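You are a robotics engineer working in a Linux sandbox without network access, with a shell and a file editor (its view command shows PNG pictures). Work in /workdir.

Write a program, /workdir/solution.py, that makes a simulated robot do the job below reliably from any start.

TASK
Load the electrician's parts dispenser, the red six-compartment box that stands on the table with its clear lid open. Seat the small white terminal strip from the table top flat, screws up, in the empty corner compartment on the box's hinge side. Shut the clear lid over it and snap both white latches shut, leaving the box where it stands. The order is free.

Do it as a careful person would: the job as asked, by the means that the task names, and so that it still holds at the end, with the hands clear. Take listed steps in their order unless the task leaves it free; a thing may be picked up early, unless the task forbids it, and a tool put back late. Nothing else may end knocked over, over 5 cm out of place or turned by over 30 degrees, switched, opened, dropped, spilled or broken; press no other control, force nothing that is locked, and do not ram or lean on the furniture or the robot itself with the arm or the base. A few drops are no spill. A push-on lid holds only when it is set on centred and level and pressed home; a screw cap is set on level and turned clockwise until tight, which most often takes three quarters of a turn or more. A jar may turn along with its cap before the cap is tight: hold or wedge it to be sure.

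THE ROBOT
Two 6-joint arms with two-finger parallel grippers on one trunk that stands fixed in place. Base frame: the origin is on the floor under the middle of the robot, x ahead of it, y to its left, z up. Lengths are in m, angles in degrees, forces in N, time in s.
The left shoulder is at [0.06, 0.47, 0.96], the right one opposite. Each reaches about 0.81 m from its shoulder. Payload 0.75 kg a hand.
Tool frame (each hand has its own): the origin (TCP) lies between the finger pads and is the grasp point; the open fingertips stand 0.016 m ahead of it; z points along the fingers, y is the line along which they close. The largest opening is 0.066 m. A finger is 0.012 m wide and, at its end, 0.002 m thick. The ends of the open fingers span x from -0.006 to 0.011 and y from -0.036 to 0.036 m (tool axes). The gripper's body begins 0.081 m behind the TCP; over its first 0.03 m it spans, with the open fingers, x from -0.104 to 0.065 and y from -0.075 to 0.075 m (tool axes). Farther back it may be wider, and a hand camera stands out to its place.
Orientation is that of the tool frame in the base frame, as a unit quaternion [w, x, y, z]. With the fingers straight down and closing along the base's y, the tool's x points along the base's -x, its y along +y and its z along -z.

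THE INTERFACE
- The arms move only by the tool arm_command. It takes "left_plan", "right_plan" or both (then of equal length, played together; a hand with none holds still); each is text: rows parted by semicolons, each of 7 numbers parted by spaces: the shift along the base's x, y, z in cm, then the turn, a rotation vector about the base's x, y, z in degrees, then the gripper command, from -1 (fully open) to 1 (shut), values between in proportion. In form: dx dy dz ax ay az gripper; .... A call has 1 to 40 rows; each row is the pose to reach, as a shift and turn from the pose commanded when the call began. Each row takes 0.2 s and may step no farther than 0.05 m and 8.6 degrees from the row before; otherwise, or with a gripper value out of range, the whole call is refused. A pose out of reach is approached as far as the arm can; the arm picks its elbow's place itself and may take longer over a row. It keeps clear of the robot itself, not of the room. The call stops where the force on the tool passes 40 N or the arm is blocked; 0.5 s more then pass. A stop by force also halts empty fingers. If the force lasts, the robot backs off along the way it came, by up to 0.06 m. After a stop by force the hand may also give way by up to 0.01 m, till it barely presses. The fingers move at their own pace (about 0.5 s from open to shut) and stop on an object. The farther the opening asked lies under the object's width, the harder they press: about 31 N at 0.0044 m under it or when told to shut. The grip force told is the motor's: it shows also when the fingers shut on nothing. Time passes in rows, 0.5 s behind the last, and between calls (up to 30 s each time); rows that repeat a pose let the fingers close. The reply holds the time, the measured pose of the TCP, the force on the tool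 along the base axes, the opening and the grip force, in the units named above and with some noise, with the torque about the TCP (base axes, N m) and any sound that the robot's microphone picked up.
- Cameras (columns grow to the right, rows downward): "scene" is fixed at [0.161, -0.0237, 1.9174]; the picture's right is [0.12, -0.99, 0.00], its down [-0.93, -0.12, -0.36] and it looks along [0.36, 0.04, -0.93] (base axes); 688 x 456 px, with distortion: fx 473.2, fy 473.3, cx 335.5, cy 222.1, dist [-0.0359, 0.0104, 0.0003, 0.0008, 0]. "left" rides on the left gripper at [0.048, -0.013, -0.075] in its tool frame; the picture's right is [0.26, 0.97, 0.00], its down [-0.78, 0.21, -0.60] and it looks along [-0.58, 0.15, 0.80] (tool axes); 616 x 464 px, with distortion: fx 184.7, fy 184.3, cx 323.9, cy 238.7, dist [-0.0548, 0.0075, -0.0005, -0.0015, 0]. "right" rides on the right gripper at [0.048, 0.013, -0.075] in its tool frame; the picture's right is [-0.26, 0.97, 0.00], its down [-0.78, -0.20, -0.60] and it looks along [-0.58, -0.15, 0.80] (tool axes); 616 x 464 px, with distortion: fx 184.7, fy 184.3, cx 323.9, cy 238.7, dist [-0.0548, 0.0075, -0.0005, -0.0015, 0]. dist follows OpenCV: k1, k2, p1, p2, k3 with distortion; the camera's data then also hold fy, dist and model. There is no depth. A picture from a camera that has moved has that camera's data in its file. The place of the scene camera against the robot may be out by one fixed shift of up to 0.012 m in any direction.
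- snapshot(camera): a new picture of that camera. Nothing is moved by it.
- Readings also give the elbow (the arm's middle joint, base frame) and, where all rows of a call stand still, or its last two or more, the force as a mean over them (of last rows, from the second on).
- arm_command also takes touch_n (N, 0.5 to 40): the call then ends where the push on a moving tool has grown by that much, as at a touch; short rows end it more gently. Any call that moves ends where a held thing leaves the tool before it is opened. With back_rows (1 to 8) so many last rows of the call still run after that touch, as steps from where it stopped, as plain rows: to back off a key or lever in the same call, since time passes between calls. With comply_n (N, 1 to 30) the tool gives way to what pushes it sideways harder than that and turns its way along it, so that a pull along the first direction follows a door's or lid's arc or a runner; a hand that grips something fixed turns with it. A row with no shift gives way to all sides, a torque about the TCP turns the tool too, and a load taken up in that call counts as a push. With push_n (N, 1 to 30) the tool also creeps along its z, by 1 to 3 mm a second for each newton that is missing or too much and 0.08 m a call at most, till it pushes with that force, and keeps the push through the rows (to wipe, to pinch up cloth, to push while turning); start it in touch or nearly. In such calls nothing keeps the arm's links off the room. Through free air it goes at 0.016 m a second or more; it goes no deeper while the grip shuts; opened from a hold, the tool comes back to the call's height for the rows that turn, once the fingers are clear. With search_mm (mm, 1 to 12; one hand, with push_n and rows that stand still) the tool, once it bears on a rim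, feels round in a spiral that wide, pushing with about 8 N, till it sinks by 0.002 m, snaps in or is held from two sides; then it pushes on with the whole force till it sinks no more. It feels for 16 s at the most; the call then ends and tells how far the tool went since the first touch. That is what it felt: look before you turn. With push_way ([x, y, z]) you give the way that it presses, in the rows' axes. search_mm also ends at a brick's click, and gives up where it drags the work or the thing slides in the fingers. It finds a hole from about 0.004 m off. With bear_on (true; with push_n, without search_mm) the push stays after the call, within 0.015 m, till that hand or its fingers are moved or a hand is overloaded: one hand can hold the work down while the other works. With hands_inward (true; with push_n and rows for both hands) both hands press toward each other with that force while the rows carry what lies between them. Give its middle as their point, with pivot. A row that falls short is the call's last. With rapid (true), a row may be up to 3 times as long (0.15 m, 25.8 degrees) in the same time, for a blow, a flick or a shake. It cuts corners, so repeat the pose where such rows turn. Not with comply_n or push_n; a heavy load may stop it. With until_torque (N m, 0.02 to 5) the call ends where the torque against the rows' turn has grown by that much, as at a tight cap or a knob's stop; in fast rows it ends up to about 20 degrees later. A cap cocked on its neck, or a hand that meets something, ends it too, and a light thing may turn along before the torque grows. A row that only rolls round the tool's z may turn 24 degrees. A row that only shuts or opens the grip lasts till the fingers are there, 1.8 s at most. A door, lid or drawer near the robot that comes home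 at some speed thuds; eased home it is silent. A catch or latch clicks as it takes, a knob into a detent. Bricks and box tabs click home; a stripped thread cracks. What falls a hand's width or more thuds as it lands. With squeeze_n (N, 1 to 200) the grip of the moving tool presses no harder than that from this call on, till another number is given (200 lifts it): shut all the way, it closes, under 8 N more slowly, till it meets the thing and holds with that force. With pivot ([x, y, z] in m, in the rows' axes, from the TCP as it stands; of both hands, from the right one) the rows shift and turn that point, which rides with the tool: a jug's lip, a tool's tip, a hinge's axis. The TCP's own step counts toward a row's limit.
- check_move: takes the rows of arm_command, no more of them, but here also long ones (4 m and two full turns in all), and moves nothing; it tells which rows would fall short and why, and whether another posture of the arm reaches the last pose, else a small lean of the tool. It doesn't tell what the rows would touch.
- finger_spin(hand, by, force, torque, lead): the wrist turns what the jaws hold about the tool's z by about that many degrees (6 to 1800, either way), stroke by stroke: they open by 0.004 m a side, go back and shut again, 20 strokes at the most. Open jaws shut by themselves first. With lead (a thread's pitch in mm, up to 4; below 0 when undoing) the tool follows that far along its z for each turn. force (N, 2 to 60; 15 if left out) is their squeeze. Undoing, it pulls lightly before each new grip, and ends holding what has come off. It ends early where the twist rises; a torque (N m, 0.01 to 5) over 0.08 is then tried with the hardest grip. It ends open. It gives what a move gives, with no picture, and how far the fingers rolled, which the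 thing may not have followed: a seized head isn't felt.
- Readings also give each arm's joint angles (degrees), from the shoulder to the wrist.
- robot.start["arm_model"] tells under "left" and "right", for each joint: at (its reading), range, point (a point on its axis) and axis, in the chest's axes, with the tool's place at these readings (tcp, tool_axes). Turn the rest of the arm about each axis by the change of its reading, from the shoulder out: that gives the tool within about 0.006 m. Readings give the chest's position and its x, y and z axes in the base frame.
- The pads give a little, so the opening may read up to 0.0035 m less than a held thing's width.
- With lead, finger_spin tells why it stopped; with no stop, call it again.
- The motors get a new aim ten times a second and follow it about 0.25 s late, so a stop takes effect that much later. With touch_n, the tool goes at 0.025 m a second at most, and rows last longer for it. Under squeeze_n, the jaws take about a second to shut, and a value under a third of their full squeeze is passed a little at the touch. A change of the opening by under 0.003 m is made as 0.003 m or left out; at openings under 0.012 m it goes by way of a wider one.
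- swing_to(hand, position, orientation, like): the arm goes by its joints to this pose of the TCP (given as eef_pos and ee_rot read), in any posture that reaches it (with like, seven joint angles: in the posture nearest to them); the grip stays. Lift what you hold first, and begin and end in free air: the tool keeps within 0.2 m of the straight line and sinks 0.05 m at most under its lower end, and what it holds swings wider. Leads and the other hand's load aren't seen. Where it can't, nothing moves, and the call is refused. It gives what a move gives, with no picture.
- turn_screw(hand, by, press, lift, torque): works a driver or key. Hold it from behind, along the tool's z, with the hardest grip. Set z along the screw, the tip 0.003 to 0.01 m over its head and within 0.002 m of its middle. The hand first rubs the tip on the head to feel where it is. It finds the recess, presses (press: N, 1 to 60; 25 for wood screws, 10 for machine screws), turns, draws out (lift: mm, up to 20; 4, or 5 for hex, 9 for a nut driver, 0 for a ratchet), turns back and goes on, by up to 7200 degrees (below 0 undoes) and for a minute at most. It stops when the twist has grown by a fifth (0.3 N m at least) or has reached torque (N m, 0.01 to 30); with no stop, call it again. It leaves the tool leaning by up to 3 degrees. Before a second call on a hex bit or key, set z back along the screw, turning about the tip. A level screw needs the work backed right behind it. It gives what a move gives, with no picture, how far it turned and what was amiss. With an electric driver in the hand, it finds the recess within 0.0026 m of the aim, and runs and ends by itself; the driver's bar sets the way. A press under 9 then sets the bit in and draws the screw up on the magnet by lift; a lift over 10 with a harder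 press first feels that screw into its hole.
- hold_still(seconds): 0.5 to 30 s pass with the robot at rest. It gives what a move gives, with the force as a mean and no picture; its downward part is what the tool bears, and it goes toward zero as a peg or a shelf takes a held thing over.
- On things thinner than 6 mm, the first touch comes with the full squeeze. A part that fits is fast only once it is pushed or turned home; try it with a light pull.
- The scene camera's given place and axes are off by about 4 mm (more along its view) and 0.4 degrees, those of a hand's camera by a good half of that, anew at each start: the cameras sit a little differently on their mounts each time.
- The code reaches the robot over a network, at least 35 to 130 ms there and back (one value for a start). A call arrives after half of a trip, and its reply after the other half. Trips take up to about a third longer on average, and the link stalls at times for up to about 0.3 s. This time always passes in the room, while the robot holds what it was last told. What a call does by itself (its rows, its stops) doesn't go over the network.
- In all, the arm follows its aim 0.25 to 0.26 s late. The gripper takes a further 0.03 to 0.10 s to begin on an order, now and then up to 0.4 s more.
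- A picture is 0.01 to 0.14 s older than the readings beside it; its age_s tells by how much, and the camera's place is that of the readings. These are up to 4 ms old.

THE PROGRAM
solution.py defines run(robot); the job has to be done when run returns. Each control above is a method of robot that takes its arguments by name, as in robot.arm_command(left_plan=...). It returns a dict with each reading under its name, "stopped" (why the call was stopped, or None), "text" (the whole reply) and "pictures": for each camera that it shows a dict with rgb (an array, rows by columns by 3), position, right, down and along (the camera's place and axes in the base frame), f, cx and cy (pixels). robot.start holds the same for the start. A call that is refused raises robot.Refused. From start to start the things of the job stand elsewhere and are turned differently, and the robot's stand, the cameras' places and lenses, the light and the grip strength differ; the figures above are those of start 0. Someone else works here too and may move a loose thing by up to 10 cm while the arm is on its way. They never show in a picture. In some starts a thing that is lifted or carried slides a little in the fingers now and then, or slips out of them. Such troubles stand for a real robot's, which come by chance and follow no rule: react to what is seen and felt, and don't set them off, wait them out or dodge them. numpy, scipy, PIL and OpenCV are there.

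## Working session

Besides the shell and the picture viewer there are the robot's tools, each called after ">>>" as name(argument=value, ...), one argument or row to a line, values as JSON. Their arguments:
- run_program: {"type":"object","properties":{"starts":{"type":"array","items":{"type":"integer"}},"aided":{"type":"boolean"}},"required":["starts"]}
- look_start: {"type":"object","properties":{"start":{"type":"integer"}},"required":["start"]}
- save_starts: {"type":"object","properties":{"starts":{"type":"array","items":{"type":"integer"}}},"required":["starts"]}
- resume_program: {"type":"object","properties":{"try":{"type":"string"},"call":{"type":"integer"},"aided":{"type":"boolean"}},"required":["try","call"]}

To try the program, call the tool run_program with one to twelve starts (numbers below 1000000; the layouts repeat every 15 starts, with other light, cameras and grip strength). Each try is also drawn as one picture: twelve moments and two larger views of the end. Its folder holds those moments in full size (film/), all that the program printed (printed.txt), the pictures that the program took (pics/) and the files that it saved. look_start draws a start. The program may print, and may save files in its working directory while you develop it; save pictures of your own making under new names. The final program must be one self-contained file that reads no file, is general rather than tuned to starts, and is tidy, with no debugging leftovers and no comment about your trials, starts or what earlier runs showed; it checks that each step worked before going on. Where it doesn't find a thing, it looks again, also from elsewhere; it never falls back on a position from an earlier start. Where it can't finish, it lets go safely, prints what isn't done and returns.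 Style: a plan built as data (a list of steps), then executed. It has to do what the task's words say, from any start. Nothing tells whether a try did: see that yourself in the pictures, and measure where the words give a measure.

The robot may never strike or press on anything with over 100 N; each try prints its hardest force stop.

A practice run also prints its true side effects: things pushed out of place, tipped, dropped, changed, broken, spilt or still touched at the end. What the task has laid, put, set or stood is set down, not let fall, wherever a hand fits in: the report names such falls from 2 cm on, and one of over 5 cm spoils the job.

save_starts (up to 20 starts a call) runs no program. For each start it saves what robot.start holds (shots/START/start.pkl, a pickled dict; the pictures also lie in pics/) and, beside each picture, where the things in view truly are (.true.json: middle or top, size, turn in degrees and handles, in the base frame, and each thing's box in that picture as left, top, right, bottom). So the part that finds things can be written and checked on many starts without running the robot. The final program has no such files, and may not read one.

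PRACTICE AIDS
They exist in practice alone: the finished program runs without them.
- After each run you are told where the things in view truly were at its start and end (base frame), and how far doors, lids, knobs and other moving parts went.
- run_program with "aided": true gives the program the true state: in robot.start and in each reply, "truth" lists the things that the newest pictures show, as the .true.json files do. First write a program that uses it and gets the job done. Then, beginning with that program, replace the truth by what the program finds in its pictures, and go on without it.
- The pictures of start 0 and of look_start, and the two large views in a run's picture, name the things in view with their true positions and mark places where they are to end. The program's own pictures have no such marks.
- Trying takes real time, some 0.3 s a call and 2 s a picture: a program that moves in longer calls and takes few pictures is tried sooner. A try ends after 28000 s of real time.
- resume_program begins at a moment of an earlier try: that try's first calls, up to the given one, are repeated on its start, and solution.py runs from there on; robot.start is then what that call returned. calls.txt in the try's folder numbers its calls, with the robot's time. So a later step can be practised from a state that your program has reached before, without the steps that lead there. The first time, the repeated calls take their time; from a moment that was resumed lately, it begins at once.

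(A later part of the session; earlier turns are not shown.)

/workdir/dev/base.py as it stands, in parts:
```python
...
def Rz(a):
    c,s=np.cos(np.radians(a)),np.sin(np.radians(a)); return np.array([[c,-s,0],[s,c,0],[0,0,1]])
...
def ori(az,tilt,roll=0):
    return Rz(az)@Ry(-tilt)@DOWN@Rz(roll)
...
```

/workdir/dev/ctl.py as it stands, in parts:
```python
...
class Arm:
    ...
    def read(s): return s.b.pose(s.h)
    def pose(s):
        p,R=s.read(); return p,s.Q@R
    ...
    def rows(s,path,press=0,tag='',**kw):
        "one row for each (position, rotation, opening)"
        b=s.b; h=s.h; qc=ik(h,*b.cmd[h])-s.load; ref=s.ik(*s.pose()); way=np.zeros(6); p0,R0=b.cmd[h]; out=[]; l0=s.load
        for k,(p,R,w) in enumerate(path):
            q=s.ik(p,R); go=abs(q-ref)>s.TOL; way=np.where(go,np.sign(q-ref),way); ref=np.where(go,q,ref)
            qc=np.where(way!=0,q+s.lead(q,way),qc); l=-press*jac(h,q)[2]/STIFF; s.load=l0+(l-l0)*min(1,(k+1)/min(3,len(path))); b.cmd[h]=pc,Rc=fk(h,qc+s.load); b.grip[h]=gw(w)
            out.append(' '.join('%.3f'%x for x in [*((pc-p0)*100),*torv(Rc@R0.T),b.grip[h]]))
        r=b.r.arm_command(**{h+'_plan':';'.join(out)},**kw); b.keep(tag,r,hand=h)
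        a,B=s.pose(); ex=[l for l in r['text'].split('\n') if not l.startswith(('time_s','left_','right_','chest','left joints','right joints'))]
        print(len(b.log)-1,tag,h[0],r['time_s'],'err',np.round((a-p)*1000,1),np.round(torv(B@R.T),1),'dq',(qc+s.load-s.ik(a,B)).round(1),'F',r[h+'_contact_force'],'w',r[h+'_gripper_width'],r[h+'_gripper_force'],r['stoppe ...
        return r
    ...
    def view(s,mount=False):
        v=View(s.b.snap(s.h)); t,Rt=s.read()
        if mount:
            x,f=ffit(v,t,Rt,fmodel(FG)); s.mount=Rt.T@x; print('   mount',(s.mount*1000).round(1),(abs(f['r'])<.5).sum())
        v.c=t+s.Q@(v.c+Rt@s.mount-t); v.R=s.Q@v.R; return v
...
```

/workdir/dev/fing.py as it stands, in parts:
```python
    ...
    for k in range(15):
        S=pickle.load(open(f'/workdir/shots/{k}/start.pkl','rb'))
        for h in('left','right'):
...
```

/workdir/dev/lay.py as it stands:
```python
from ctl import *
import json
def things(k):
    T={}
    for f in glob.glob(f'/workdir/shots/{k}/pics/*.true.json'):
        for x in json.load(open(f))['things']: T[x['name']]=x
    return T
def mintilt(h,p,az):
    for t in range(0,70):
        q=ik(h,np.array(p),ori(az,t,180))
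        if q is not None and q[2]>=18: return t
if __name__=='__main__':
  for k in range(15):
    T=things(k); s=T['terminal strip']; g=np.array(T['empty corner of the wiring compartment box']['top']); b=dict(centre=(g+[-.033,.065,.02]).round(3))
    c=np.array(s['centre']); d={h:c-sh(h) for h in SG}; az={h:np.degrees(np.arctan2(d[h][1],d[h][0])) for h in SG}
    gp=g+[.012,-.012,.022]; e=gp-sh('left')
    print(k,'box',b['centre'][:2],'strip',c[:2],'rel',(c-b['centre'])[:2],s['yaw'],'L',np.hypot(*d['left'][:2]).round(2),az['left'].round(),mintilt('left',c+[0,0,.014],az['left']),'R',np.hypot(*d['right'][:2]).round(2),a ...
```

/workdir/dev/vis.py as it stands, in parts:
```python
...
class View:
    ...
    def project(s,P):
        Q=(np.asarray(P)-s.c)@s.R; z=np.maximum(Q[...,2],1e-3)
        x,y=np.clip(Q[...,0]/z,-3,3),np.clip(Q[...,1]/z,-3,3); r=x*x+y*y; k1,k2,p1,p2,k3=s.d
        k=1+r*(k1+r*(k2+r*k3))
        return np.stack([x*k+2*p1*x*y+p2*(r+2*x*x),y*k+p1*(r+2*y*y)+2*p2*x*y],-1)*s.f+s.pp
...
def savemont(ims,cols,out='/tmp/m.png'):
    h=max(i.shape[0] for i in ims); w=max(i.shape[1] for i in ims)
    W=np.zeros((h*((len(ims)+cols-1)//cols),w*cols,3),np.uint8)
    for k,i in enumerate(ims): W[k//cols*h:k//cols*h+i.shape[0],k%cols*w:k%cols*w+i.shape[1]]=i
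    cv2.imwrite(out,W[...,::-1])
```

View /tmp/m.png

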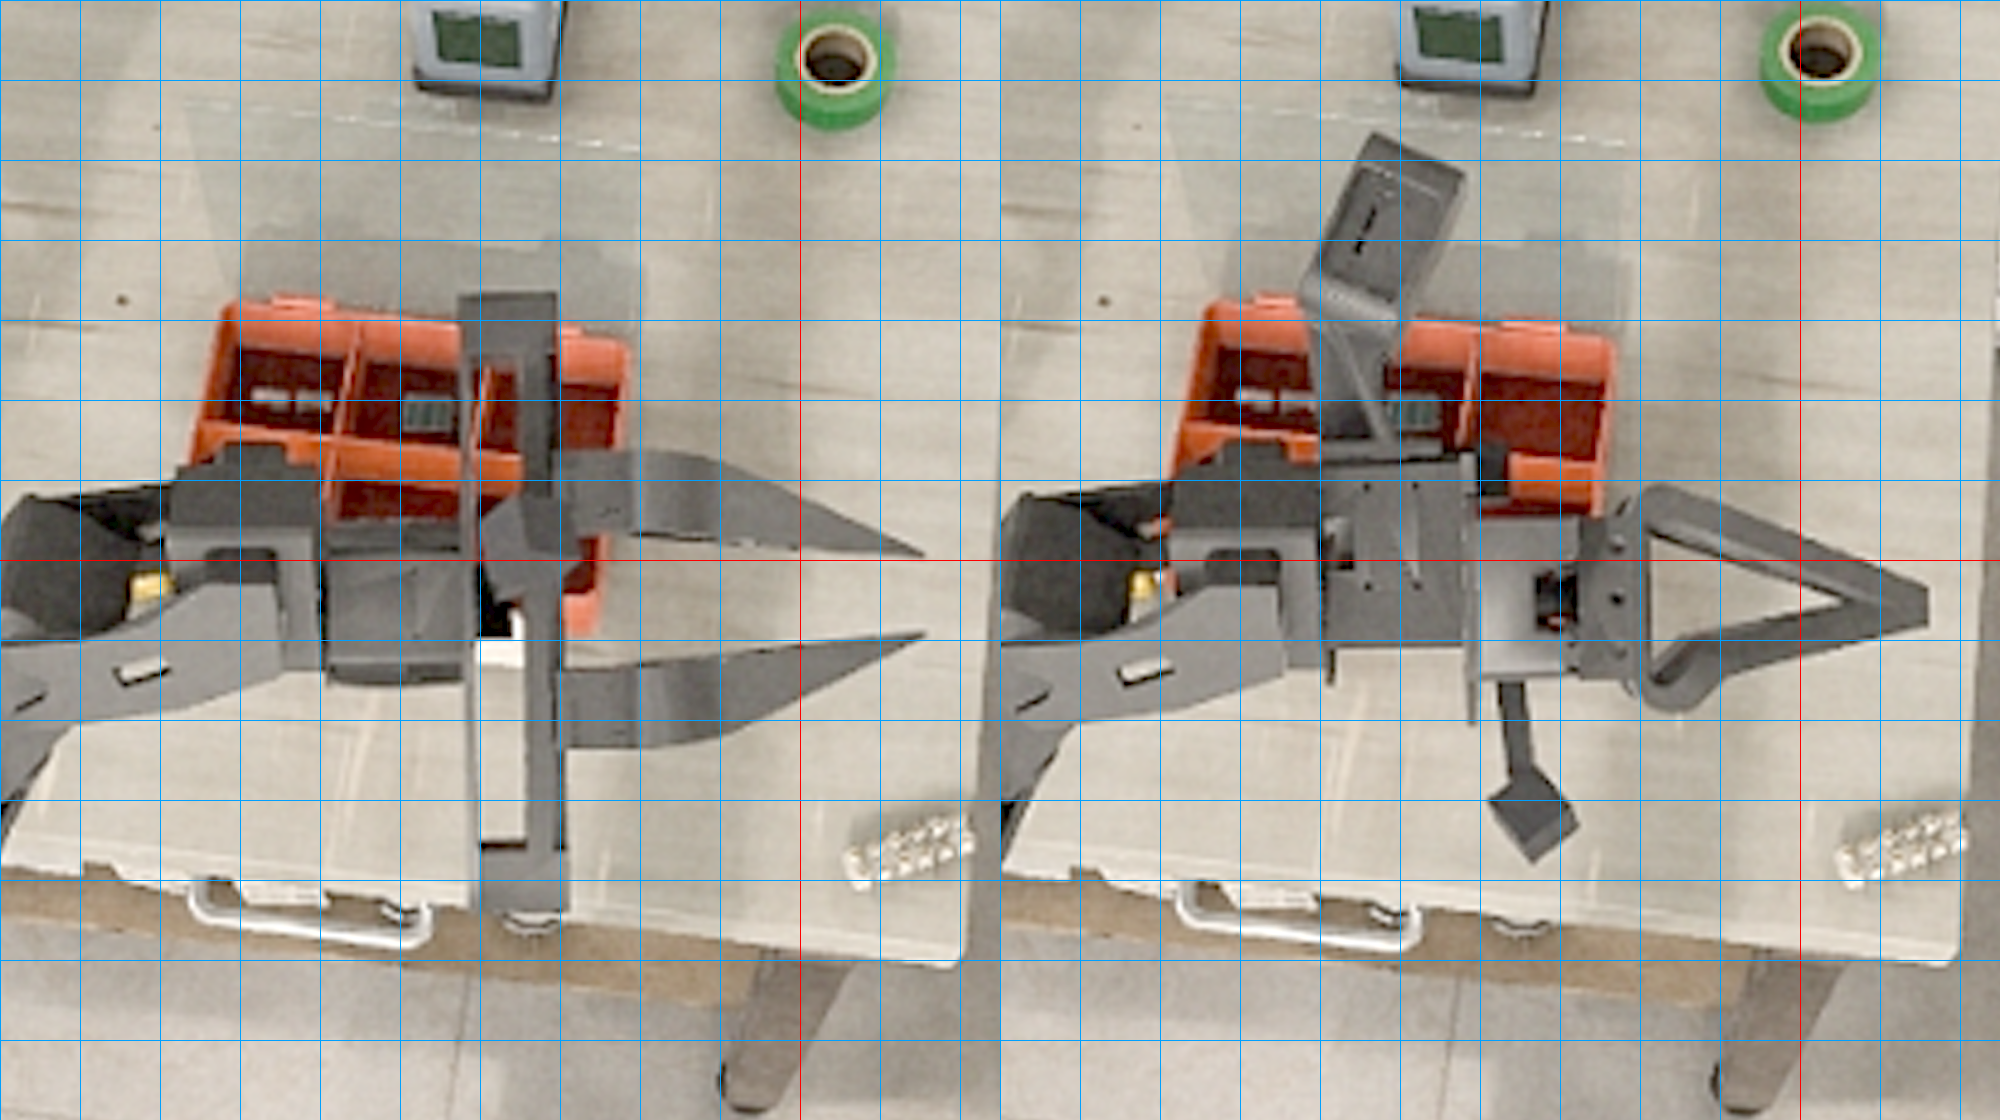

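```bash
cd /workdir/dev; cat > an12.py <<'E'
from ctl import *
def depth(R,tip,h):
    "deepest level of the tip's lower corner before a finger edge meets the cell's rim; tip: XY of tip centre from cell centre"
    best=1
    for s in(-1,1):
        for x0,kx,ky in((-.0046,-.37,.1),(-.0046,-.29,.46),(.0046,.33,.1),(.0046,.24,.46)):
            p=R@[x0,s*h,0]; e=R@[kx,s*ky,-1]; low=(R@[-.0046,0,0])[2]
            for ax,half in((0,.033),(1,.032)):
                d=(np.sign(e[ax])*half-tip[ax]-p[ax])/e[ax]
                if abs(tip[ax]+p[ax])>half-.002: return 0
                best=min(best,p[2]+d*e[2]-low)
    return best
for t in(28,34,40):
  for az in(-25,-30,-35,-40,-45,-50):
    R=ori(az,t,180); u=Rz(az); best=None
    for s in(.015,.02):
      for cx in np.arange(-.006,.0061,.0005):
        for cy in np.arange(-.01,.0101,.001):
            c=np.array([cx,cy,0]); C=np.array([c+u@[a*.03,b*.009,0] for a in(-1,1) for b in(-1,1)])
            m=min(.033-abs(C[:,0]).max(),.032-abs(C[:,1]).max())
            tip=c+u@[s,0,0]; rail=max((tip+R@[.0156,y,-.091])[0] for y in(-.075,.075))+.0343
            m2=.0713-rail; D=depth(R,tip,.0105)
            sc=min(m,.004)*4+min(m2,.004)*2+min(D,.033)
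            if best is None or sc>best[0]: best=(sc,s,cx,cy,m,m2,D)
    print(t,az,(np.array(best[1:])*1000).round(1))
E
python3 an12.py
```

```text
28 -25 [15.   0.  -5.   2.  17.9 33.1]
28 -30 [20.   0.  -3.   2.5  7.2 33.2]
28 -35 [15.   0.  -4.   3.3  5.4 31.3]
28 -40 [15.  -0.5 -2.   3.7 -0.  29.9]
28 -45 [15.  -1.5 -0.   3.9 -4.7 28.3]
28 -50 [15.  -3.5 -0.   3.2 -8.  26. ]
34 -25 [20.   0.  -5.   2.  21.6 30.3]
34 -30 [20.   0.  -5.   2.5 15.  30.1]
34 -35 [20.   0.  -4.   3.3  8.7 29.2]
34 -40 [20.  -0.5 -2.   3.7  3.  28. ]
34 -45 [15.  -1.5 -0.   3.9  1.7 23.9]
34 -50 [15.  -3.5 -0.   3.2 -2.2 22.1]
40 -25 [20.   0.  -7.   2.  29.4 25.8]
40 -30 [20.   0.  -6.   2.5 22.5 24.9]
40 -35 [20.   0.  -4.   3.3 15.7 24.1]
40 -40 [20.   0.  -1.   4.2  9.1 22.7]
40 -45 [20.  -1.  -0.   4.4  3.7 22.4]
40 -50 [15.  -3.5 -0.   3.2  3.3 18.4]
```

```bash
cd /workdir/dev; cat > an13.py <<'E'
from lay import *
ims=[];ims2=[]
for k in range(15):
    S=pickle.load(open(f'/workdir/shots/{k}/start.pkl','rb')); v=View(S['pictures']['scene']); s=things(k)['terminal strip']
    a,b=np.meshgrid(np.arange(-.08,.08,.0004),np.arange(-.05,.05,.0004))
    P=np.array(s['centre'])+np.stack([a,-b,0*a+.006],-1)@Rz(s['yaw']).T; m=v.project(P).astype(np.float32)
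    im=cv2.remap(v.rgb,m[...,0],m[...,1],cv2.INTER_CUBIC); ims.append(im)
    f=im.astype(np.float32); y=np.log((f[...,:2].min(2)+20)/(f[...,2]+20)); y-=np.median(y)
    ims2.append(np.repeat(np.clip(80+y*700,0,255).astype(np.uint8)[...,None],3,2))
    print(k,np.linalg.norm(v.project(np.array(s['centre'])+[.01,0,0])-v.project(s['centre'])).round(1),end='; ')
savemont(ims+ims2,5)
E
python3 an13.py
```

```text
0 4.4; 1 4.2; 2 5.8; 3 5.2; 4 5.3; 5 4.9; 6 4.3; 7 5.3; 8 6.0; 9 5.4; 10 4.4; 11 5.4; 12 5.4; 13 4.3; 14 5.4; 
```

View /tmp/m.png

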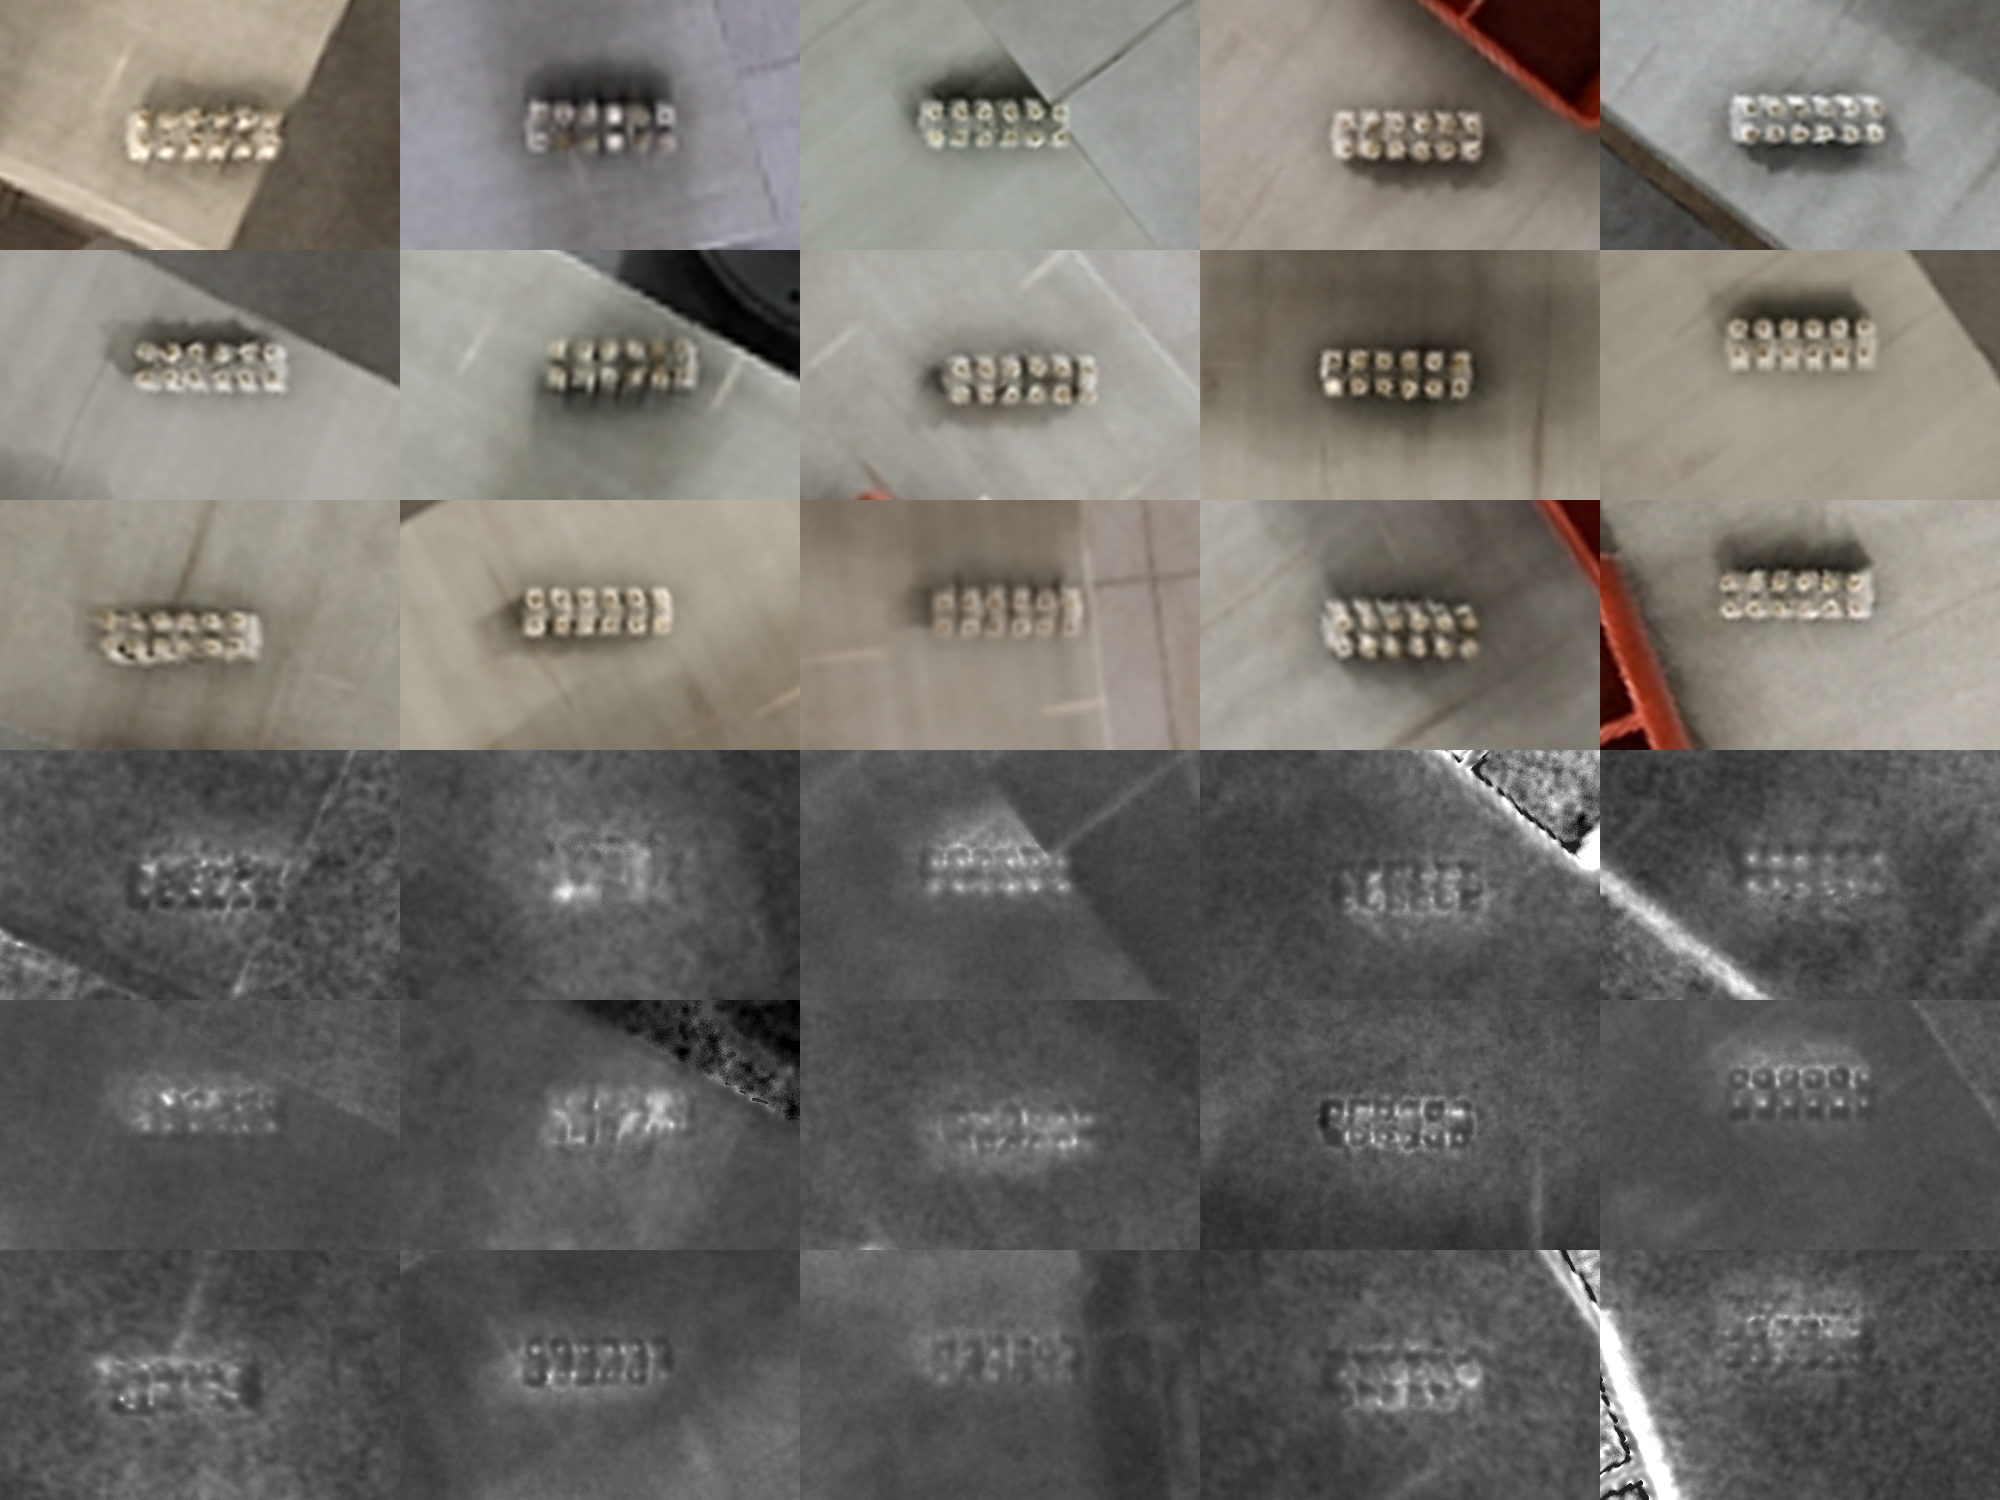

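```bash
mkdir -p /workdir/src; cd /workdir/src; cat > p1_head.py <<'E'
"""Load the parts dispenser: seat the terminal strip, shut the lid and snap both latches.

The scene camera tells roughly where things are. Every contact is then aimed with a hand
camera, from the posture in which it is made, because the arms' readings are only approximate.
Lengths are in m, angles in degrees, forces in N.
"""
import itertools

import cv2
import numpy as np
from scipy.ndimage import gaussian_filter, map_coordinates
from scipy.optimize import least_squares
from scipy.spatial.transform import Rotation

# The box. Origin in the middle of the rim, x toward the hinge, z up.
BOX_X, BOX_Y, BOX_HEIGHT = .07, .1, .04
WALL, DIVIDER, DIVIDER_Y = .0027, .0013, .0326
CELL_X, CELL_Y, CELL_HALF, FLOOR = .0343, .0656, .032, -.038
HINGE, LID_LENGTH, LID_TOP = np.array([.071, 0, .0015]), .145, .005
LATCH_X, LATCH_Y, LATCH_Z = -.0705, .062, -.018
PLATE_RADIUS, PLATE_LIP = .027, .007

# The strip. Origin in the middle of its screw heads, x along it, z up.
STRIP_LENGTH, STRIP_WIDTH, STRIP_HEIGHT = .06, .018, .015
PITCH, ROW_GAP = .01, .0106
SCREWS = np.array([[(i - 2.5) * PITCH, s * ROW_GAP / 2, 0] for i in range(6) for s in (-1, 1)])

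# The gripper, in the tool frame.
FULL_OPENING = .066
TIP = np.array([.0024, 0, .016])
TIP_CORNER = np.array([-.0022, 0, .016])

UP = np.array([0., 0., 1.])


class Trouble(Exception):
    """A step did not work; it may be tried again."""


# ---------------------------------------------------------------- geometry

def norm(v):
    return float(np.linalg.norm(v))


def unit(v):
    return np.asarray(v, float) / norm(v)


def turn(vector):
    return Rotation.from_rotvec(np.radians(vector)).as_matrix()


def turn_of(R):
    return np.degrees(Rotation.from_matrix(R).as_rotvec())


def about(axis, angle):
    """Rotation about the x, y or z axis."""
    i, j = {'x': (1, 2), 'y': (2, 0), 'z': (0, 1)}[axis]
    R = np.eye(3)
    R[i, i] = R[j, j] = np.cos(np.radians(angle))
    R[j, i] = np.sin(np.radians(angle))
    R[i, j] = -R[j, i]
    return R


def heading(v):
    return float(np.degrees(np.arctan2(v[1], v[0])))


def wrap(angle):
    return (angle + 180) % 360 - 180


def angle_between(a, b):
    return float(np.degrees(np.arccos(np.clip(unit(a) @ unit(b), -1, 1))))


def leaning(azimuth, tilt):
    """Tool orientation with the fingertips leaning toward an azimuth and the camera ahead."""
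    return about('z', azimuth) @ about('y', -tilt) @ about('x', 180)


class Pose:
    def __init__(self, p=(0, 0, 0), R=np.eye(3)):
        self.p, self.R = np.array(p, float), R

    def __matmul__(self, other):
        if isinstance(other, Pose):
            return Pose(self @ other.p, self.R @ other.R)
        return self.p + np.asarray(other, float) @ self.R.T

    def inverse(self):
        return Pose(-self.p @ self.R, self.R.T)

    def shifted(self, shift):
        return Pose(self.p + shift, self.R)

    def nudged(self, change):
        return Pose(self.p + change[:3], turn(change[3:]) @ self.R)

    def change_to(self, other):
        return np.r_[other.p - self.p, turn_of(other.R @ self.R.T)]

    def steps_to(self, other, step, turn_step):
        change = self.change_to(other)
        count = int(max(norm(change[:3]) / step, norm(change[3:]) / turn_step)) + 1
        return [self.nudged(change * k / count) for k in range(1, count + 1)]


def tool_at(point, R, part=TIP):
    """The tool pose that brings a part of the gripper to a point."""
    return Pose(point - R @ part, R)


E
cat > p2_vision.py <<'E'
# ---------------------------------------------------------------- pictures

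class View:
    """A picture, balanced for brightness and colour cast, with its camera."""

    def __init__(self, picture):
        rgb = np.asarray(picture['rgb'], np.float32)
        light = rgb.mean(2)
        grey = (np.ptp(rgb, axis=2) < .4 * light) & (light > np.percentile(light, 55))
        self.rgb = rgb * (165 / np.median(rgb[grey], axis=0))
        self.red, self.green, self.blue = (self.rgb[..., k].copy() for k in range(3))
        self.size = np.array(light.shape[::-1])
        axes = np.array([picture['right'], picture['down'], picture['along']], float).T
        left, _, right = np.linalg.svd(axes)
        self.camera = Pose(picture['position'], left @ right)
        self.focal = np.array([picture['f'], picture.get('fy', picture['f'])], float)
        self.centre = np.array([picture['cx'], picture['cy']], float)
        self.distortion = np.array(picture.get('dist', np.zeros(5)), float)

    def project(self, points):
        local = self.camera.inverse() @ points
        x, y = (np.clip(local[..., k] / np.maximum(local[..., 2], 1e-3), -3, 3) for k in (0, 1))
        k1, k2, p1, p2, k3 = self.distortion
        r = x * x + y * y
        scale = 1 + r * (k1 + r * (k2 + r * k3))
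        return self.centre + self.focal * np.stack(
            [x * scale + 2 * p1 * x * y + p2 * (r + 2 * x * x),
             y * scale + 2 * p2 * x * y + p1 * (r + 2 * y * y)], -1)

    def rays(self, pixels):
        ideal = (np.asarray(pixels, float).reshape(-1, 1, 2) - self.centre) / self.focal
        flat = cv2.undistortPoints(ideal, np.eye(3), self.distortion).reshape(-1, 2)
        return np.c_[flat, np.ones(len(flat))] @ self.camera.R.T

    def shows(self, pixels):
        return ((pixels > 4) & (pixels < self.size - 5)).all(-1)

    def at(self, image, points):
        return sample(image, self.project(points))

    def normals(self, points, along, outward):
        """Pixels of edge points, and the edges' outward normals in the picture."""
        pixels = self.project(points)
        normals = (self.project(points + along * 1e-3) - pixels) @ [[0, -1], [1, 0]]
        normals /= np.linalg.norm(normals, axis=1, keepdims=True) + 1e-9
        side = ((self.project(points + outward * 1e-3) - pixels) * normals).sum(1)
        return pixels, normals * np.sign(side)[:, None]


def sample(image, pixels):
    return map_coordinates(image, [pixels[..., 1], pixels[..., 0]], order=1, mode='nearest')


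def peak_offsets(profiles, index):
    """Where each profile's peak lies between its samples."""
    rows, index = np.arange(len(index)), np.clip(index, 1, profiles.shape[1] - 2)
    a, b, c = (profiles[rows, index + k] for k in (-1, 0, 1))
    return index + np.clip((a - c) / (2 * (a - 2 * b + c) - 1e-9), -1, 1)


def solve_pose(pose, residuals, noise, prior, spread):
    """One robust Gauss-Newton step toward small residuals, held near a prior pose."""
    steps = np.repeat([1e-4, .05], 3)
    start = residuals(pose)
    slopes = np.stack([(residuals(pose.nudged(e * steps)) - start) / (e @ steps) for e in np.eye(6)], 1)
    pull, offset, change = np.diag(np.asarray(spread, float) ** -2), prior.change_to(pose), np.zeros(6)
    for _ in range(6):
        weights = 1 / (noise ** 2 + (start + slopes @ change) ** 2) / 4
        change = -np.linalg.solve(slopes.T @ (slopes * weights[:, None]) + pull,
                                  slopes.T @ (weights * start) + pull @ offset)
    return pose.nudged(change)


# ---------------------------------------------------------------- the hand camera's mount

def finger_outline():
    """Points on the outline of the open fingers, the edges' directions and ways out of the finger."""
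    edges, half = [], FULL_OPENING / 2
    for s in (-1, 1):
        edges += [([x, s * half, TIP[2]], [1, 0, 0], [0, 0, 1]) for x in np.linspace(0, .005, 6)]
        for start, along, outward in (([-.0022, s * half, TIP[2]], [-.366, s * .102, -1], [-1, 0, 0]),
                                      ([.007, s * (half + .0042), TIP[2]], [.21, s * .4, -1], [1, 0, 0])):
            edges += [(start + d * np.array(along), along, outward) for d in np.linspace(.003, .022, 10)]
    return (np.array(column, float) for column in zip(*edges))


def measure_mount(view, tool):
    """How far the camera sits from its given place (tool frame), told by the open fingers; or None."""
    points, along, _ = finger_outline()
    inside = np.c_[np.full(len(points), TIP[0]), np.sign(points[:, 1]) * .034, np.full(len(points), .004)]
    points, light = tool @ points, view.rgb.mean(2)
    pixels, normals = view.normals(points, along @ tool.R.T, points - tool @ inside)
    across, deep = np.arange(-.008, .0081, .001), np.arange(-.014, .0141, .002)
    shifts = np.array(list(itertools.product(across, across, deep))) @ view.camera.R.T
    trials = view.project(points - shifts[:, None])
    contrast = sample(light, trials + 2.5 * normals) - sample(light, trials - 2.5 * normals)
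    shift = shifts[np.clip(contrast, -20, 60).sum(1).argmax()]
    for reach in (3, 2, 2):
        pixels, span = view.project(points - shift), np.arange(-reach - 1.5, reach + 1.51, .25)
        profiles = sample(light, pixels[:, None] + normals[:, None] * span[:, None])
        rises = gaussian_filter(profiles[:, 8:] - profiles[:, :-8], (0, 2))
        found = pixels + normals * (span[4] + .25 * peak_offsets(rises, rises.argmax(1)))[:, None]
        clear = rises.max(1) > 8
        if clear.sum() < 35:
            return None
        fit = least_squares(lambda mm: ((view.project(points - mm / 1e3) - found) * normals).sum(1)[clear],
                            shift * 1e3, loss='cauchy', f_scale=.4)
        shift = fit.x / 1e3
    return shift @ tool.R if (abs(fit.fun) < .5).sum() >= 38 else None


# ---------------------------------------------------------------- finding the box

RIM, FOOT, INNER = range(3)


def box_edges():
    """Points on the box's edges, with their outward normals and kinds."""
    edges = []

    def add(start, end, normal, kind, count):
        edges.extend((point, normal, kind) for point in np.linspace(start, end, count))

    x, y = BOX_X - .009, BOX_Y - .009
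    add([BOX_X, -.038, 0], [BOX_X, .038, 0], [1, 0, 0], RIM, 18)
    add([-BOX_X, -y, 0], [-BOX_X, y, 0], [-1, 0, 0], RIM, 36)
    for s in (-1, 1):
        add([BOX_X, s * .082, 0], [BOX_X, s * y, 0], [1, 0, 0], RIM, 3)
        add([-x, s * BOX_Y, 0], [x, s * BOX_Y, 0], [0, s, 0], RIM, 26)
        foot_x, foot_y = s * (BOX_X - .0008), s * (BOX_Y - .0008)
        add([foot_x, -y, -BOX_HEIGHT], [foot_x, y, -BOX_HEIGHT], [s, 0, 0], FOOT, 36)
        add([-x, foot_y, -BOX_HEIGHT], [x, foot_y, -BOX_HEIGHT], [0, s, 0], FOOT, 26)
        for a, b in ((-y, -DIVIDER_Y - .005), (-DIVIDER_Y + .005, DIVIDER_Y - .005), (DIVIDER_Y + .005, y)):
            add([s * DIVIDER, a, -.0005], [s * DIVIDER, b, -.0005], [s, 0, 0], INNER, 10)
            add([s * (BOX_X - WALL), a, 0], [s * (BOX_X - WALL), b, 0], [-s, 0, 0], INNER, 10)
        for a, b in ((-x, -.005), (.005, x)):
            for line in (s * DIVIDER - DIVIDER_Y, s * DIVIDER + DIVIDER_Y):
                add([a, line, -.0005], [b, line, -.0005], [0, s, 0], INNER, 10)
            add([a, s * (BOX_Y - WALL), 0], [b, s * (BOX_Y - WALL), 0], [0, -s, 0], INNER, 10)
    return [np.array(column, float) for column in zip(*edges)]


BOX_EDGES = box_edges()


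def visible_edges(view, box):
    """The edge points that stand out against something else as seen from this camera."""
    points, outward, kinds = BOX_EDGES
    sight = box.inverse() @ view.camera.p - points
    facing = (sight * outward).sum(1) / np.linalg.norm(sight, axis=1)
    pixels, normals = view.normals(box @ points, np.cross(UP, outward) @ box.R.T, outward @ box.R.T)
    keep = np.where(kinds == FOOT, facing > .03, facing < 0) & view.shows(pixels)
    keep &= (box @ points - view.camera.p) @ view.camera.R[:, 2] > .02
    return points[keep], kinds[keep], pixels[keep], normals[keep]


def match_edges(view, kinds, pixels, normals, reach):
    """Seek, across each edge, the place where the red falls off."""
    span = np.arange(-reach - 2, reach + 2.01, .5)
    across = pixels[:, None] + normals[:, None] * span[:, None]
    red, green = sample(view.red, across), sample(view.green, across)
    excess = red - green
    redness = excess / (red + green + 10)
    inside, outside, fall = redness[:, 1:-7], redness[:, 8:], excess[:, 3:-5] - excess[:, 5:-3]
    outline = (outside < .55 * inside) & (outside < .2) & (green[:, 8:] > 45)
    merit = fall * (inside > .12) * np.where(kinds[:, None] == INNER, outside > .08, outline)
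    best = (np.minimum(merit, 30 + .1 * merit) * (1 - .3 * abs(span[4:-4]) / reach)).argmax(1)
    found = pixels + normals * (span[4] + .5 * peak_offsets(fall, best))[:, None]
    return found, merit[np.arange(len(best)), best] > 5


def refine_box(view, guess, reaches):
    """The box pose that fits the picture's edges, and how many outer and inner edge points agree."""
    box = guess
    for reach in reaches:
        points, kinds, pixels, normals = visible_edges(view, box)
        found, good = match_edges(view, kinds, pixels, normals, reach)
        if good.sum() < 20:
            return guess, 0, 0

        def residuals(pose):
            return ((view.project(pose @ points[good]) - found[good]) * normals[good]).sum(1)

        box = solve_pose(box, residuals, .25 * reach, guess, [.03] * 3 + [8] * 3)
    agree = kinds[good][abs(residuals(box)) < 1]
    return box, int((agree != INNER).sum()), int((agree == INNER).sum())


def best_fit(fits):
    fits = [fit for fit in fits if fit[1] >= 25 and fit[2] >= 20]
    return max(fits, key=lambda fit: fit[1] + fit[2])[0] if fits else None


def track_box(view, guess):
    """The box near where it is expected, or None."""
    _, _, pixels, normals = visible_edges(view, guess)
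    if len(pixels) < 40:
        return None
    down, right = np.gradient(gaussian_filter(np.clip(view.red - view.green, 0, 110), 2))
    shifts = np.array(list(itertools.product(np.arange(-60., 61, 3), repeat=2)))
    trials = pixels + shifts[:, None]
    scores = -(sample(right, trials) * normals[:, 0] + sample(down, trials) * normals[:, 1]).sum(1)
    guesses = [guess]
    for _ in range(4):
        shift = shifts[scores.argmax()]
        scores[np.linalg.norm(shifts - shift, axis=1) < 10] = -np.inf
        expected, seen = view.rays([pixels.mean(0), pixels.mean(0) + shift])
        swivel = turn(unit(np.cross(expected, seen) + 1e-12) * angle_between(expected, seen))
        guesses.append(Pose(view.camera.p, swivel) @ guess.shifted(-view.camera.p))
    return best_fit(refine_box(view, pose, (14, 10, 7, 5, 3, 3, 2, 2)) for pose in guesses)


def hinge_side_merit(view, box):
    """High where the red hinge lugs lie on the +x side and the white latches on the -x side."""
    ys = [s * LATCH_Y + d for s in (-1, 1) for d in (-.008, 0, .008)]
    lugs = view.at(view.red - view.green, box @ [[BOX_X + .004, y, 0] for y in ys]).mean()
    plates = max(view.at(view.blue, box @ [latch_point(y, angle, -.004) for y in ys]).mean()
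                 for angle in (0, 20, 45))
    return lugs + plates


def search_box(view):
    """The box anywhere in a picture taken from above, or None."""
    excess = view.red - view.green - np.maximum(view.green - view.blue, 0)
    mask = (gaussian_filter(excess, 1) > 6 + .07 * (view.red + view.green)).astype(np.uint8)
    mask = cv2.morphologyEx(mask, cv2.MORPH_CLOSE, np.ones((7, 7)))
    blobs = cv2.findContours(mask, cv2.RETR_EXTERNAL, cv2.CHAIN_APPROX_SIMPLE)[0]
    fits = []
    for blob in sorted(blobs, key=cv2.contourArea)[-4:]:
        rays = view.rays(cv2.convexHull(blob))
        if cv2.contourArea(blob) < 600 or rays[:, 2].max() > -.1:
            continue
        middle, sides, angle = cv2.minAreaRect((rays[:, :2] / -rays[:, 2:]).astype(np.float32))
        yaw = angle + (90 if sides[0] > sides[1] else 0)
        for length, flip in itertools.product((1, 1.05, 1.1), (0, 180)):
            drop = 2 * BOX_Y * length / max(sides)
            guess = Pose(view.camera.p + drop * np.r_[middle, -1], about('z', yaw + flip))
            fits.append(refine_box(view, guess, (9, 7, 5, 4, 3, 2, 2)))
    box = best_fit(fits)
    if box is None:
        return None
    box = max((box, box @ Pose(R=about('z', 180))), key=lambda pose: hinge_side_merit(view, pose))
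    return refine_box(view, box, (3, 2, 2))[0]


def latch_point(y, angle, inward):
    """A point on the top of a latch's plate, in the box frame."""
    return np.array([LATCH_X, y, LATCH_Z]) + about('y', -angle) @ [inward, 0, PLATE_RADIUS]


# ---------------------------------------------------------------- finding the strip

def search_strip(view, image, plane, reach, heights=(0,), yaws=range(0, 180, 5)):
    """The best match for the grid of screws in an image, on or near a plane: its pose and score."""
    cell = .001
    span = np.arange(-reach - .035, reach + .035, cell)
    flat = np.stack(np.meshgrid(span, span, [0], indexing='ij'), -1)[:, :, 0]
    gaps = np.array([[(i - 2) * PITCH, y, 0] for i in range(5) for y in (-ROW_GAP / 2, 0, ROW_GAP / 2)])
    margin, best = int(.03 / cell), (plane, -np.inf)
    for height in heights:
        pixels = view.project(plane @ (flat + height * UP)).astype(np.float32)
        top = cv2.remap(image, pixels[..., 0], pixels[..., 1], cv2.INTER_LINEAR)
        spots = cv2.GaussianBlur(top, (0, 0), .0016 / cell) - cv2.GaussianBlur(top, (0, 0), .0035 / cell)
        spots = np.tanh(spots / .03) * view.shows(pixels).astype(np.float32)

        def mean_at(points):
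            corners = np.rint(points[:, :2] / cell).astype(int) + margin
            count = len(span) - 2 * margin
            return sum(spots[i:i + count, j:j + count] for i, j in corners) / len(points)

        for yaw in yaws:
            R = about('z', yaw)
            scores = mean_at(SCREWS @ R.T) - mean_at(gaps @ R.T)
            i, j = np.unravel_index(scores.argmax(), scores.shape)
            if scores[i, j] > best[1]:
                best = plane @ Pose([span[i + margin], span[j + margin], height], R), float(scores[i, j])
    return best


def towers(view):
    """An image in which the white screw towers stand out from afar."""
    return np.log(view.red + view.green + 30)


def brass(view):
    """An image in which the screw heads stand out from near by."""
    return np.log((np.minimum(view.red, view.green) + 20) / (view.blue + 20))


def refine_strip(view, guess):
    """The strip pose that fits the screw heads, and how many of them agree."""
    image, strip = brass(view), guess
    span = np.arange(-.004, .0041, .0004)
    patch = np.array([[x, y, 0] for x in span for y in span if np.hypot(x, y) < .0041])
    for noise in (1.5, .8, .4, .3, .3):
        points = strip @ (SCREWS[:, None] + patch)
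        values = view.at(image, points)
        low, high = np.percentile(values, 20, axis=1), values.max(1)
        weights = np.maximum(values - (.6 * low + .4 * high)[:, None], 1e-6)
        found = view.project((points * weights[..., None]).sum(1) / weights.sum(1)[:, None])
        good = (high - low > max(.06, .4 * np.median(high - low))) & view.shows(found)
        if good.sum() < 6:
            return guess, 0

        def residuals(pose):
            return (view.project(pose @ SCREWS[good]) - found[good]).ravel()

        strip = solve_pose(strip, residuals, noise / 2, guess, [.02] * 3 + [5] * 3)
    return strip, int((np.linalg.norm(residuals(strip).reshape(-1, 2), axis=1) < 1).sum())


def track_strip(view, guess, reach, yaws=range(0, 180, 5)):
    """The strip, screws up, near where a hand camera expects it; or None."""
    rough, _ = search_strip(view, brass(view), guess, reach, np.arange(-.024, .025, .008), yaws)
    strip, _ = refine_strip(view, rough)
    fits = [refine_strip(view, strip @ Pose([k * PITCH, 0, 0])) for k in (0, -1, 1)]
    strip, count = max(fits, key=lambda fit: fit[1])
    return strip if count >= 10 else None


E
cat > /workdir/dev/tv.py <<'E'
import sys,pickle,glob,json,time
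exec(open('/workdir/src/p1_head.py').read()+open('/workdir/src/p2_vision.py').read())
np.set_printoptions(precision=4,suppress=True,linewidth=170)
def things(k):
    T={}
    for f in glob.glob(f'/workdir/shots/{k}/pics/*.true.json'):
        for x in json.load(open(f))['things']: T[x['name']]=x
    return T
def logs(run,start='*'): return pickle.load(open(glob.glob(f'/workdir/runs/{run:03d}_start{start}')[0]+'/log.pkl','rb'))
def draw(v,P,img=None,col=(0,255,0),S=2,r=4):
    if img is None: img=cv2.resize(np.clip(v.rgb,0,255).astype(np.uint8),None,fx=S,fy=S,interpolation=cv2.INTER_CUBIC)
    for p in v.project(P): cv2.circle(img,(int((p[0]+.5)*S*4),int((p[1]+.5)*S*4)),r,col,-1,cv2.LINE_AA,2)
    return img
def savemont(ims,cols,out='/tmp/m.png'):
    h=max(i.shape[0] for i in ims); w=max(i.shape[1] for i in ims)
    W=np.zeros((h*((len(ims)+cols-1)//cols),w*cols,3),np.uint8)
    for k,i in enumerate(ims): W[k//cols*h:k//cols*h+i.shape[0],k%cols*w:k%cols*w+i.shape[1]]=i
    cv2.imwrite(out,W[...,::-1])
E
cat > /workdir/dev/t1.py <<'E'
from tv import *
for k in sorted(int(x.split('/')[-1]) for x in glob.glob('/workdir/shots/*')):
    S=pickle.load(open(f'/workdir/shots/{k}/start.pkl','rb')); v=View(S['pictures']['scene']); T=things(k)
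    g=np.array(T['empty corner of the wiring compartment box']['top']); s=T['terminal strip']
    t=time.time(); box=search_box(v); t1=time.time()-t
    if box is None: print(k,'no box'); continue
    _,a,b=refine_box(v,box,(2,))
    m=hinge_side_merit(v,box)-hinge_side_merit(v,box@Pose(R=about('z',180)))
    plane=Pose(box.p+[0,0,-.049+.015]); t=time.time(); st,sc=search_strip(v,towers(v),plane,.42); t2=time.time()-t
    im=towers(v); uv=v.project(np.array(s['centre'])).astype(int); im[max(0,uv[1]-24):uv[1]+24,max(0,uv[0]-24):uv[0]+24]=np.median(im); f,sc2=search_strip(v,im,plane,.42)
    mo=[measure_mount(View(S['pictures'][h]),Pose(S[h+'_eef_pos'],Rotation.from_quat(np.roll(S[h+'_ee_rot'],-1)).as_matrix())) for h in('left','right')]
    print(k,S['chest position'][2],a,b,((box@[CELL_X,-CELL_Y,FLOOR]-g)*1000).round(),turn_of(box.R).round(1),'side',round(m),'| strip',((st.p-s['centre'])*1000).round(),round(wrap(2*(heading(st.R[:,0])-s['yaw']))/2),round(sc,2),round(sc2,2),'t',round(t1,1),round(t2,1),[None if m is None else (m*1000).round(1) for m in mo])
E
cd /workdir/dev; python3 t1.py
```

```text
0 0.9598 91 103 [-4. -3. 12.] [-1.5  6.2 -0. ] side 143 | strip [-8. -3. 18.] -1 1.45 1.26 t 1.0 3.3 [array([ 5.1,  0.7, -4.6]), array([-0. , -3.3, -2.3])]
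1 0.9599 86 116 [-0. -2.  6.] [-1.6  9.1  0.2] side 183 | strip [-1.  0. 14.] 6 1.58 1.26 t 1.1 3.2 [array([ 0.9, -0.9,  1.2]), array([-1. , -0.2,  1.6])]
2 0.96 85 89 [0. 0. 4.] [-1.2  7.3  1. ] side 190 | strip [-0.  2. 11.] -3 1.77 1.47 t 0.4 3.3 [array([ 0.9,  1.7, -2.3]), array([-2. ,  0.1,  0.3])]
3 0.9599 91 114 [ 5. -3.  9.] [-2.1  6.6 -0.2] side 136 | strip [ 1.  1. 15.] -4 1.8 1.26 t 0.8 3.7 [array([-0.8,  0.5, -2.7]), None]
4 0.96 93 108 [ 3.  5. -4.] [-0.2  5.9  0.4] side 147 | strip [-162.  507.    5.] 62 1.43 1.43 t 0.6 4.3 [array([-3.5,  3.7,  4.9]), array([-1.3,  2.8, -0.7])]
5 0.96 92 109 [-0. -4.  1.] [-0.6  6.  -0.1] side 123 | strip [-2. -5.  9.] -6 1.49 1.25 t 0.6 3.8 [array([ 3.9, -3.5, -2.8]), array([-2.3, -1.1,  1.3])]
6 0.9601 79 118 [-7.  4. 19.] [-4.3 10.7  0.9] side 186 | strip [-4.  7. 24.] 1 1.97 1.28 t 0.4 5.6 [array([-2.2,  1.4,  8.4]), None]
7 0.9599 84 114 [-4.  4. 13.] [-1.   6.4  0.4] side 157 | strip [-6.  2. 21.] 1 1.97 1.35 t 0.8 5.4 [array([-2.6, -1.6, -0.3]), array([ 0.7, -0.3,  0.4])]
8 0.96 55 120 [-1. -1. 10.] [-2.3  7.7  0.3] side 211 | strip [-1.  2. 16.] -1 2.0 1.28 t 0.5 1.4 [array([ 3.5, -1.4, -2.3]), array([-2.2,  1.3,  1.2])]
9 0.9602 103 111 [10. -9.  8.] [-2.5  5.9 -0. ] side 131 | strip [ 9. -7. 14.] 0 1.82 1.23 t 0.3 3.1 [array([0.3, 0.1, 4.4]), array([-1.4, -1.2,  5. ])]
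10 0.9601 99 88 [ 1.  6. 14.] [-0.   6.7  0.5] side 106 | strip [-185.  356.   23.] -18 1.64 1.64 t 0.8 2.3 [array([-5.3,  0.8,  1.2]), None]
11 0.96 54 120 [-1. -6.  8.] [-1.6  6.1  0.7] side 207 | strip [-2. -7. 14.] 3 1.97 1.16 t 0.3 4.3 [array([ 2.3, -1.3,  1.4]), array([ 2.6,  0.7, -1. ])]
12 0.96 96 110 [-3. -4. -1.] [-1.3  6.9  0.3] side 156 | strip [-5. -7.  7.] 2 1.87 1.27 t 0.9 4.2 [array([-0.1, -0.3,  2.4]), array([-3.1,  0.8,  2.4])]
13 0.9601 96 103 [ 5. -0. -4.] [-0.9  6.4  0.3] side 139 | strip [ 7. -1.  4.] -1 1.98 1.57 t 0.5 4.0 [array([0.8, 2.7, 2.5]), array([ 5.2,  0. , -1.2])]
14 0.96 86 113 [12. -3.  5.] [-0.6  7.5  0.3] side 176 | strip [-73.  99.  13.] -77 1.29 1.29 t 1.0 3.9 [array([ 0.7, -0.7, -0.5]), array([-1.2, -0.8,  0.9])]
```

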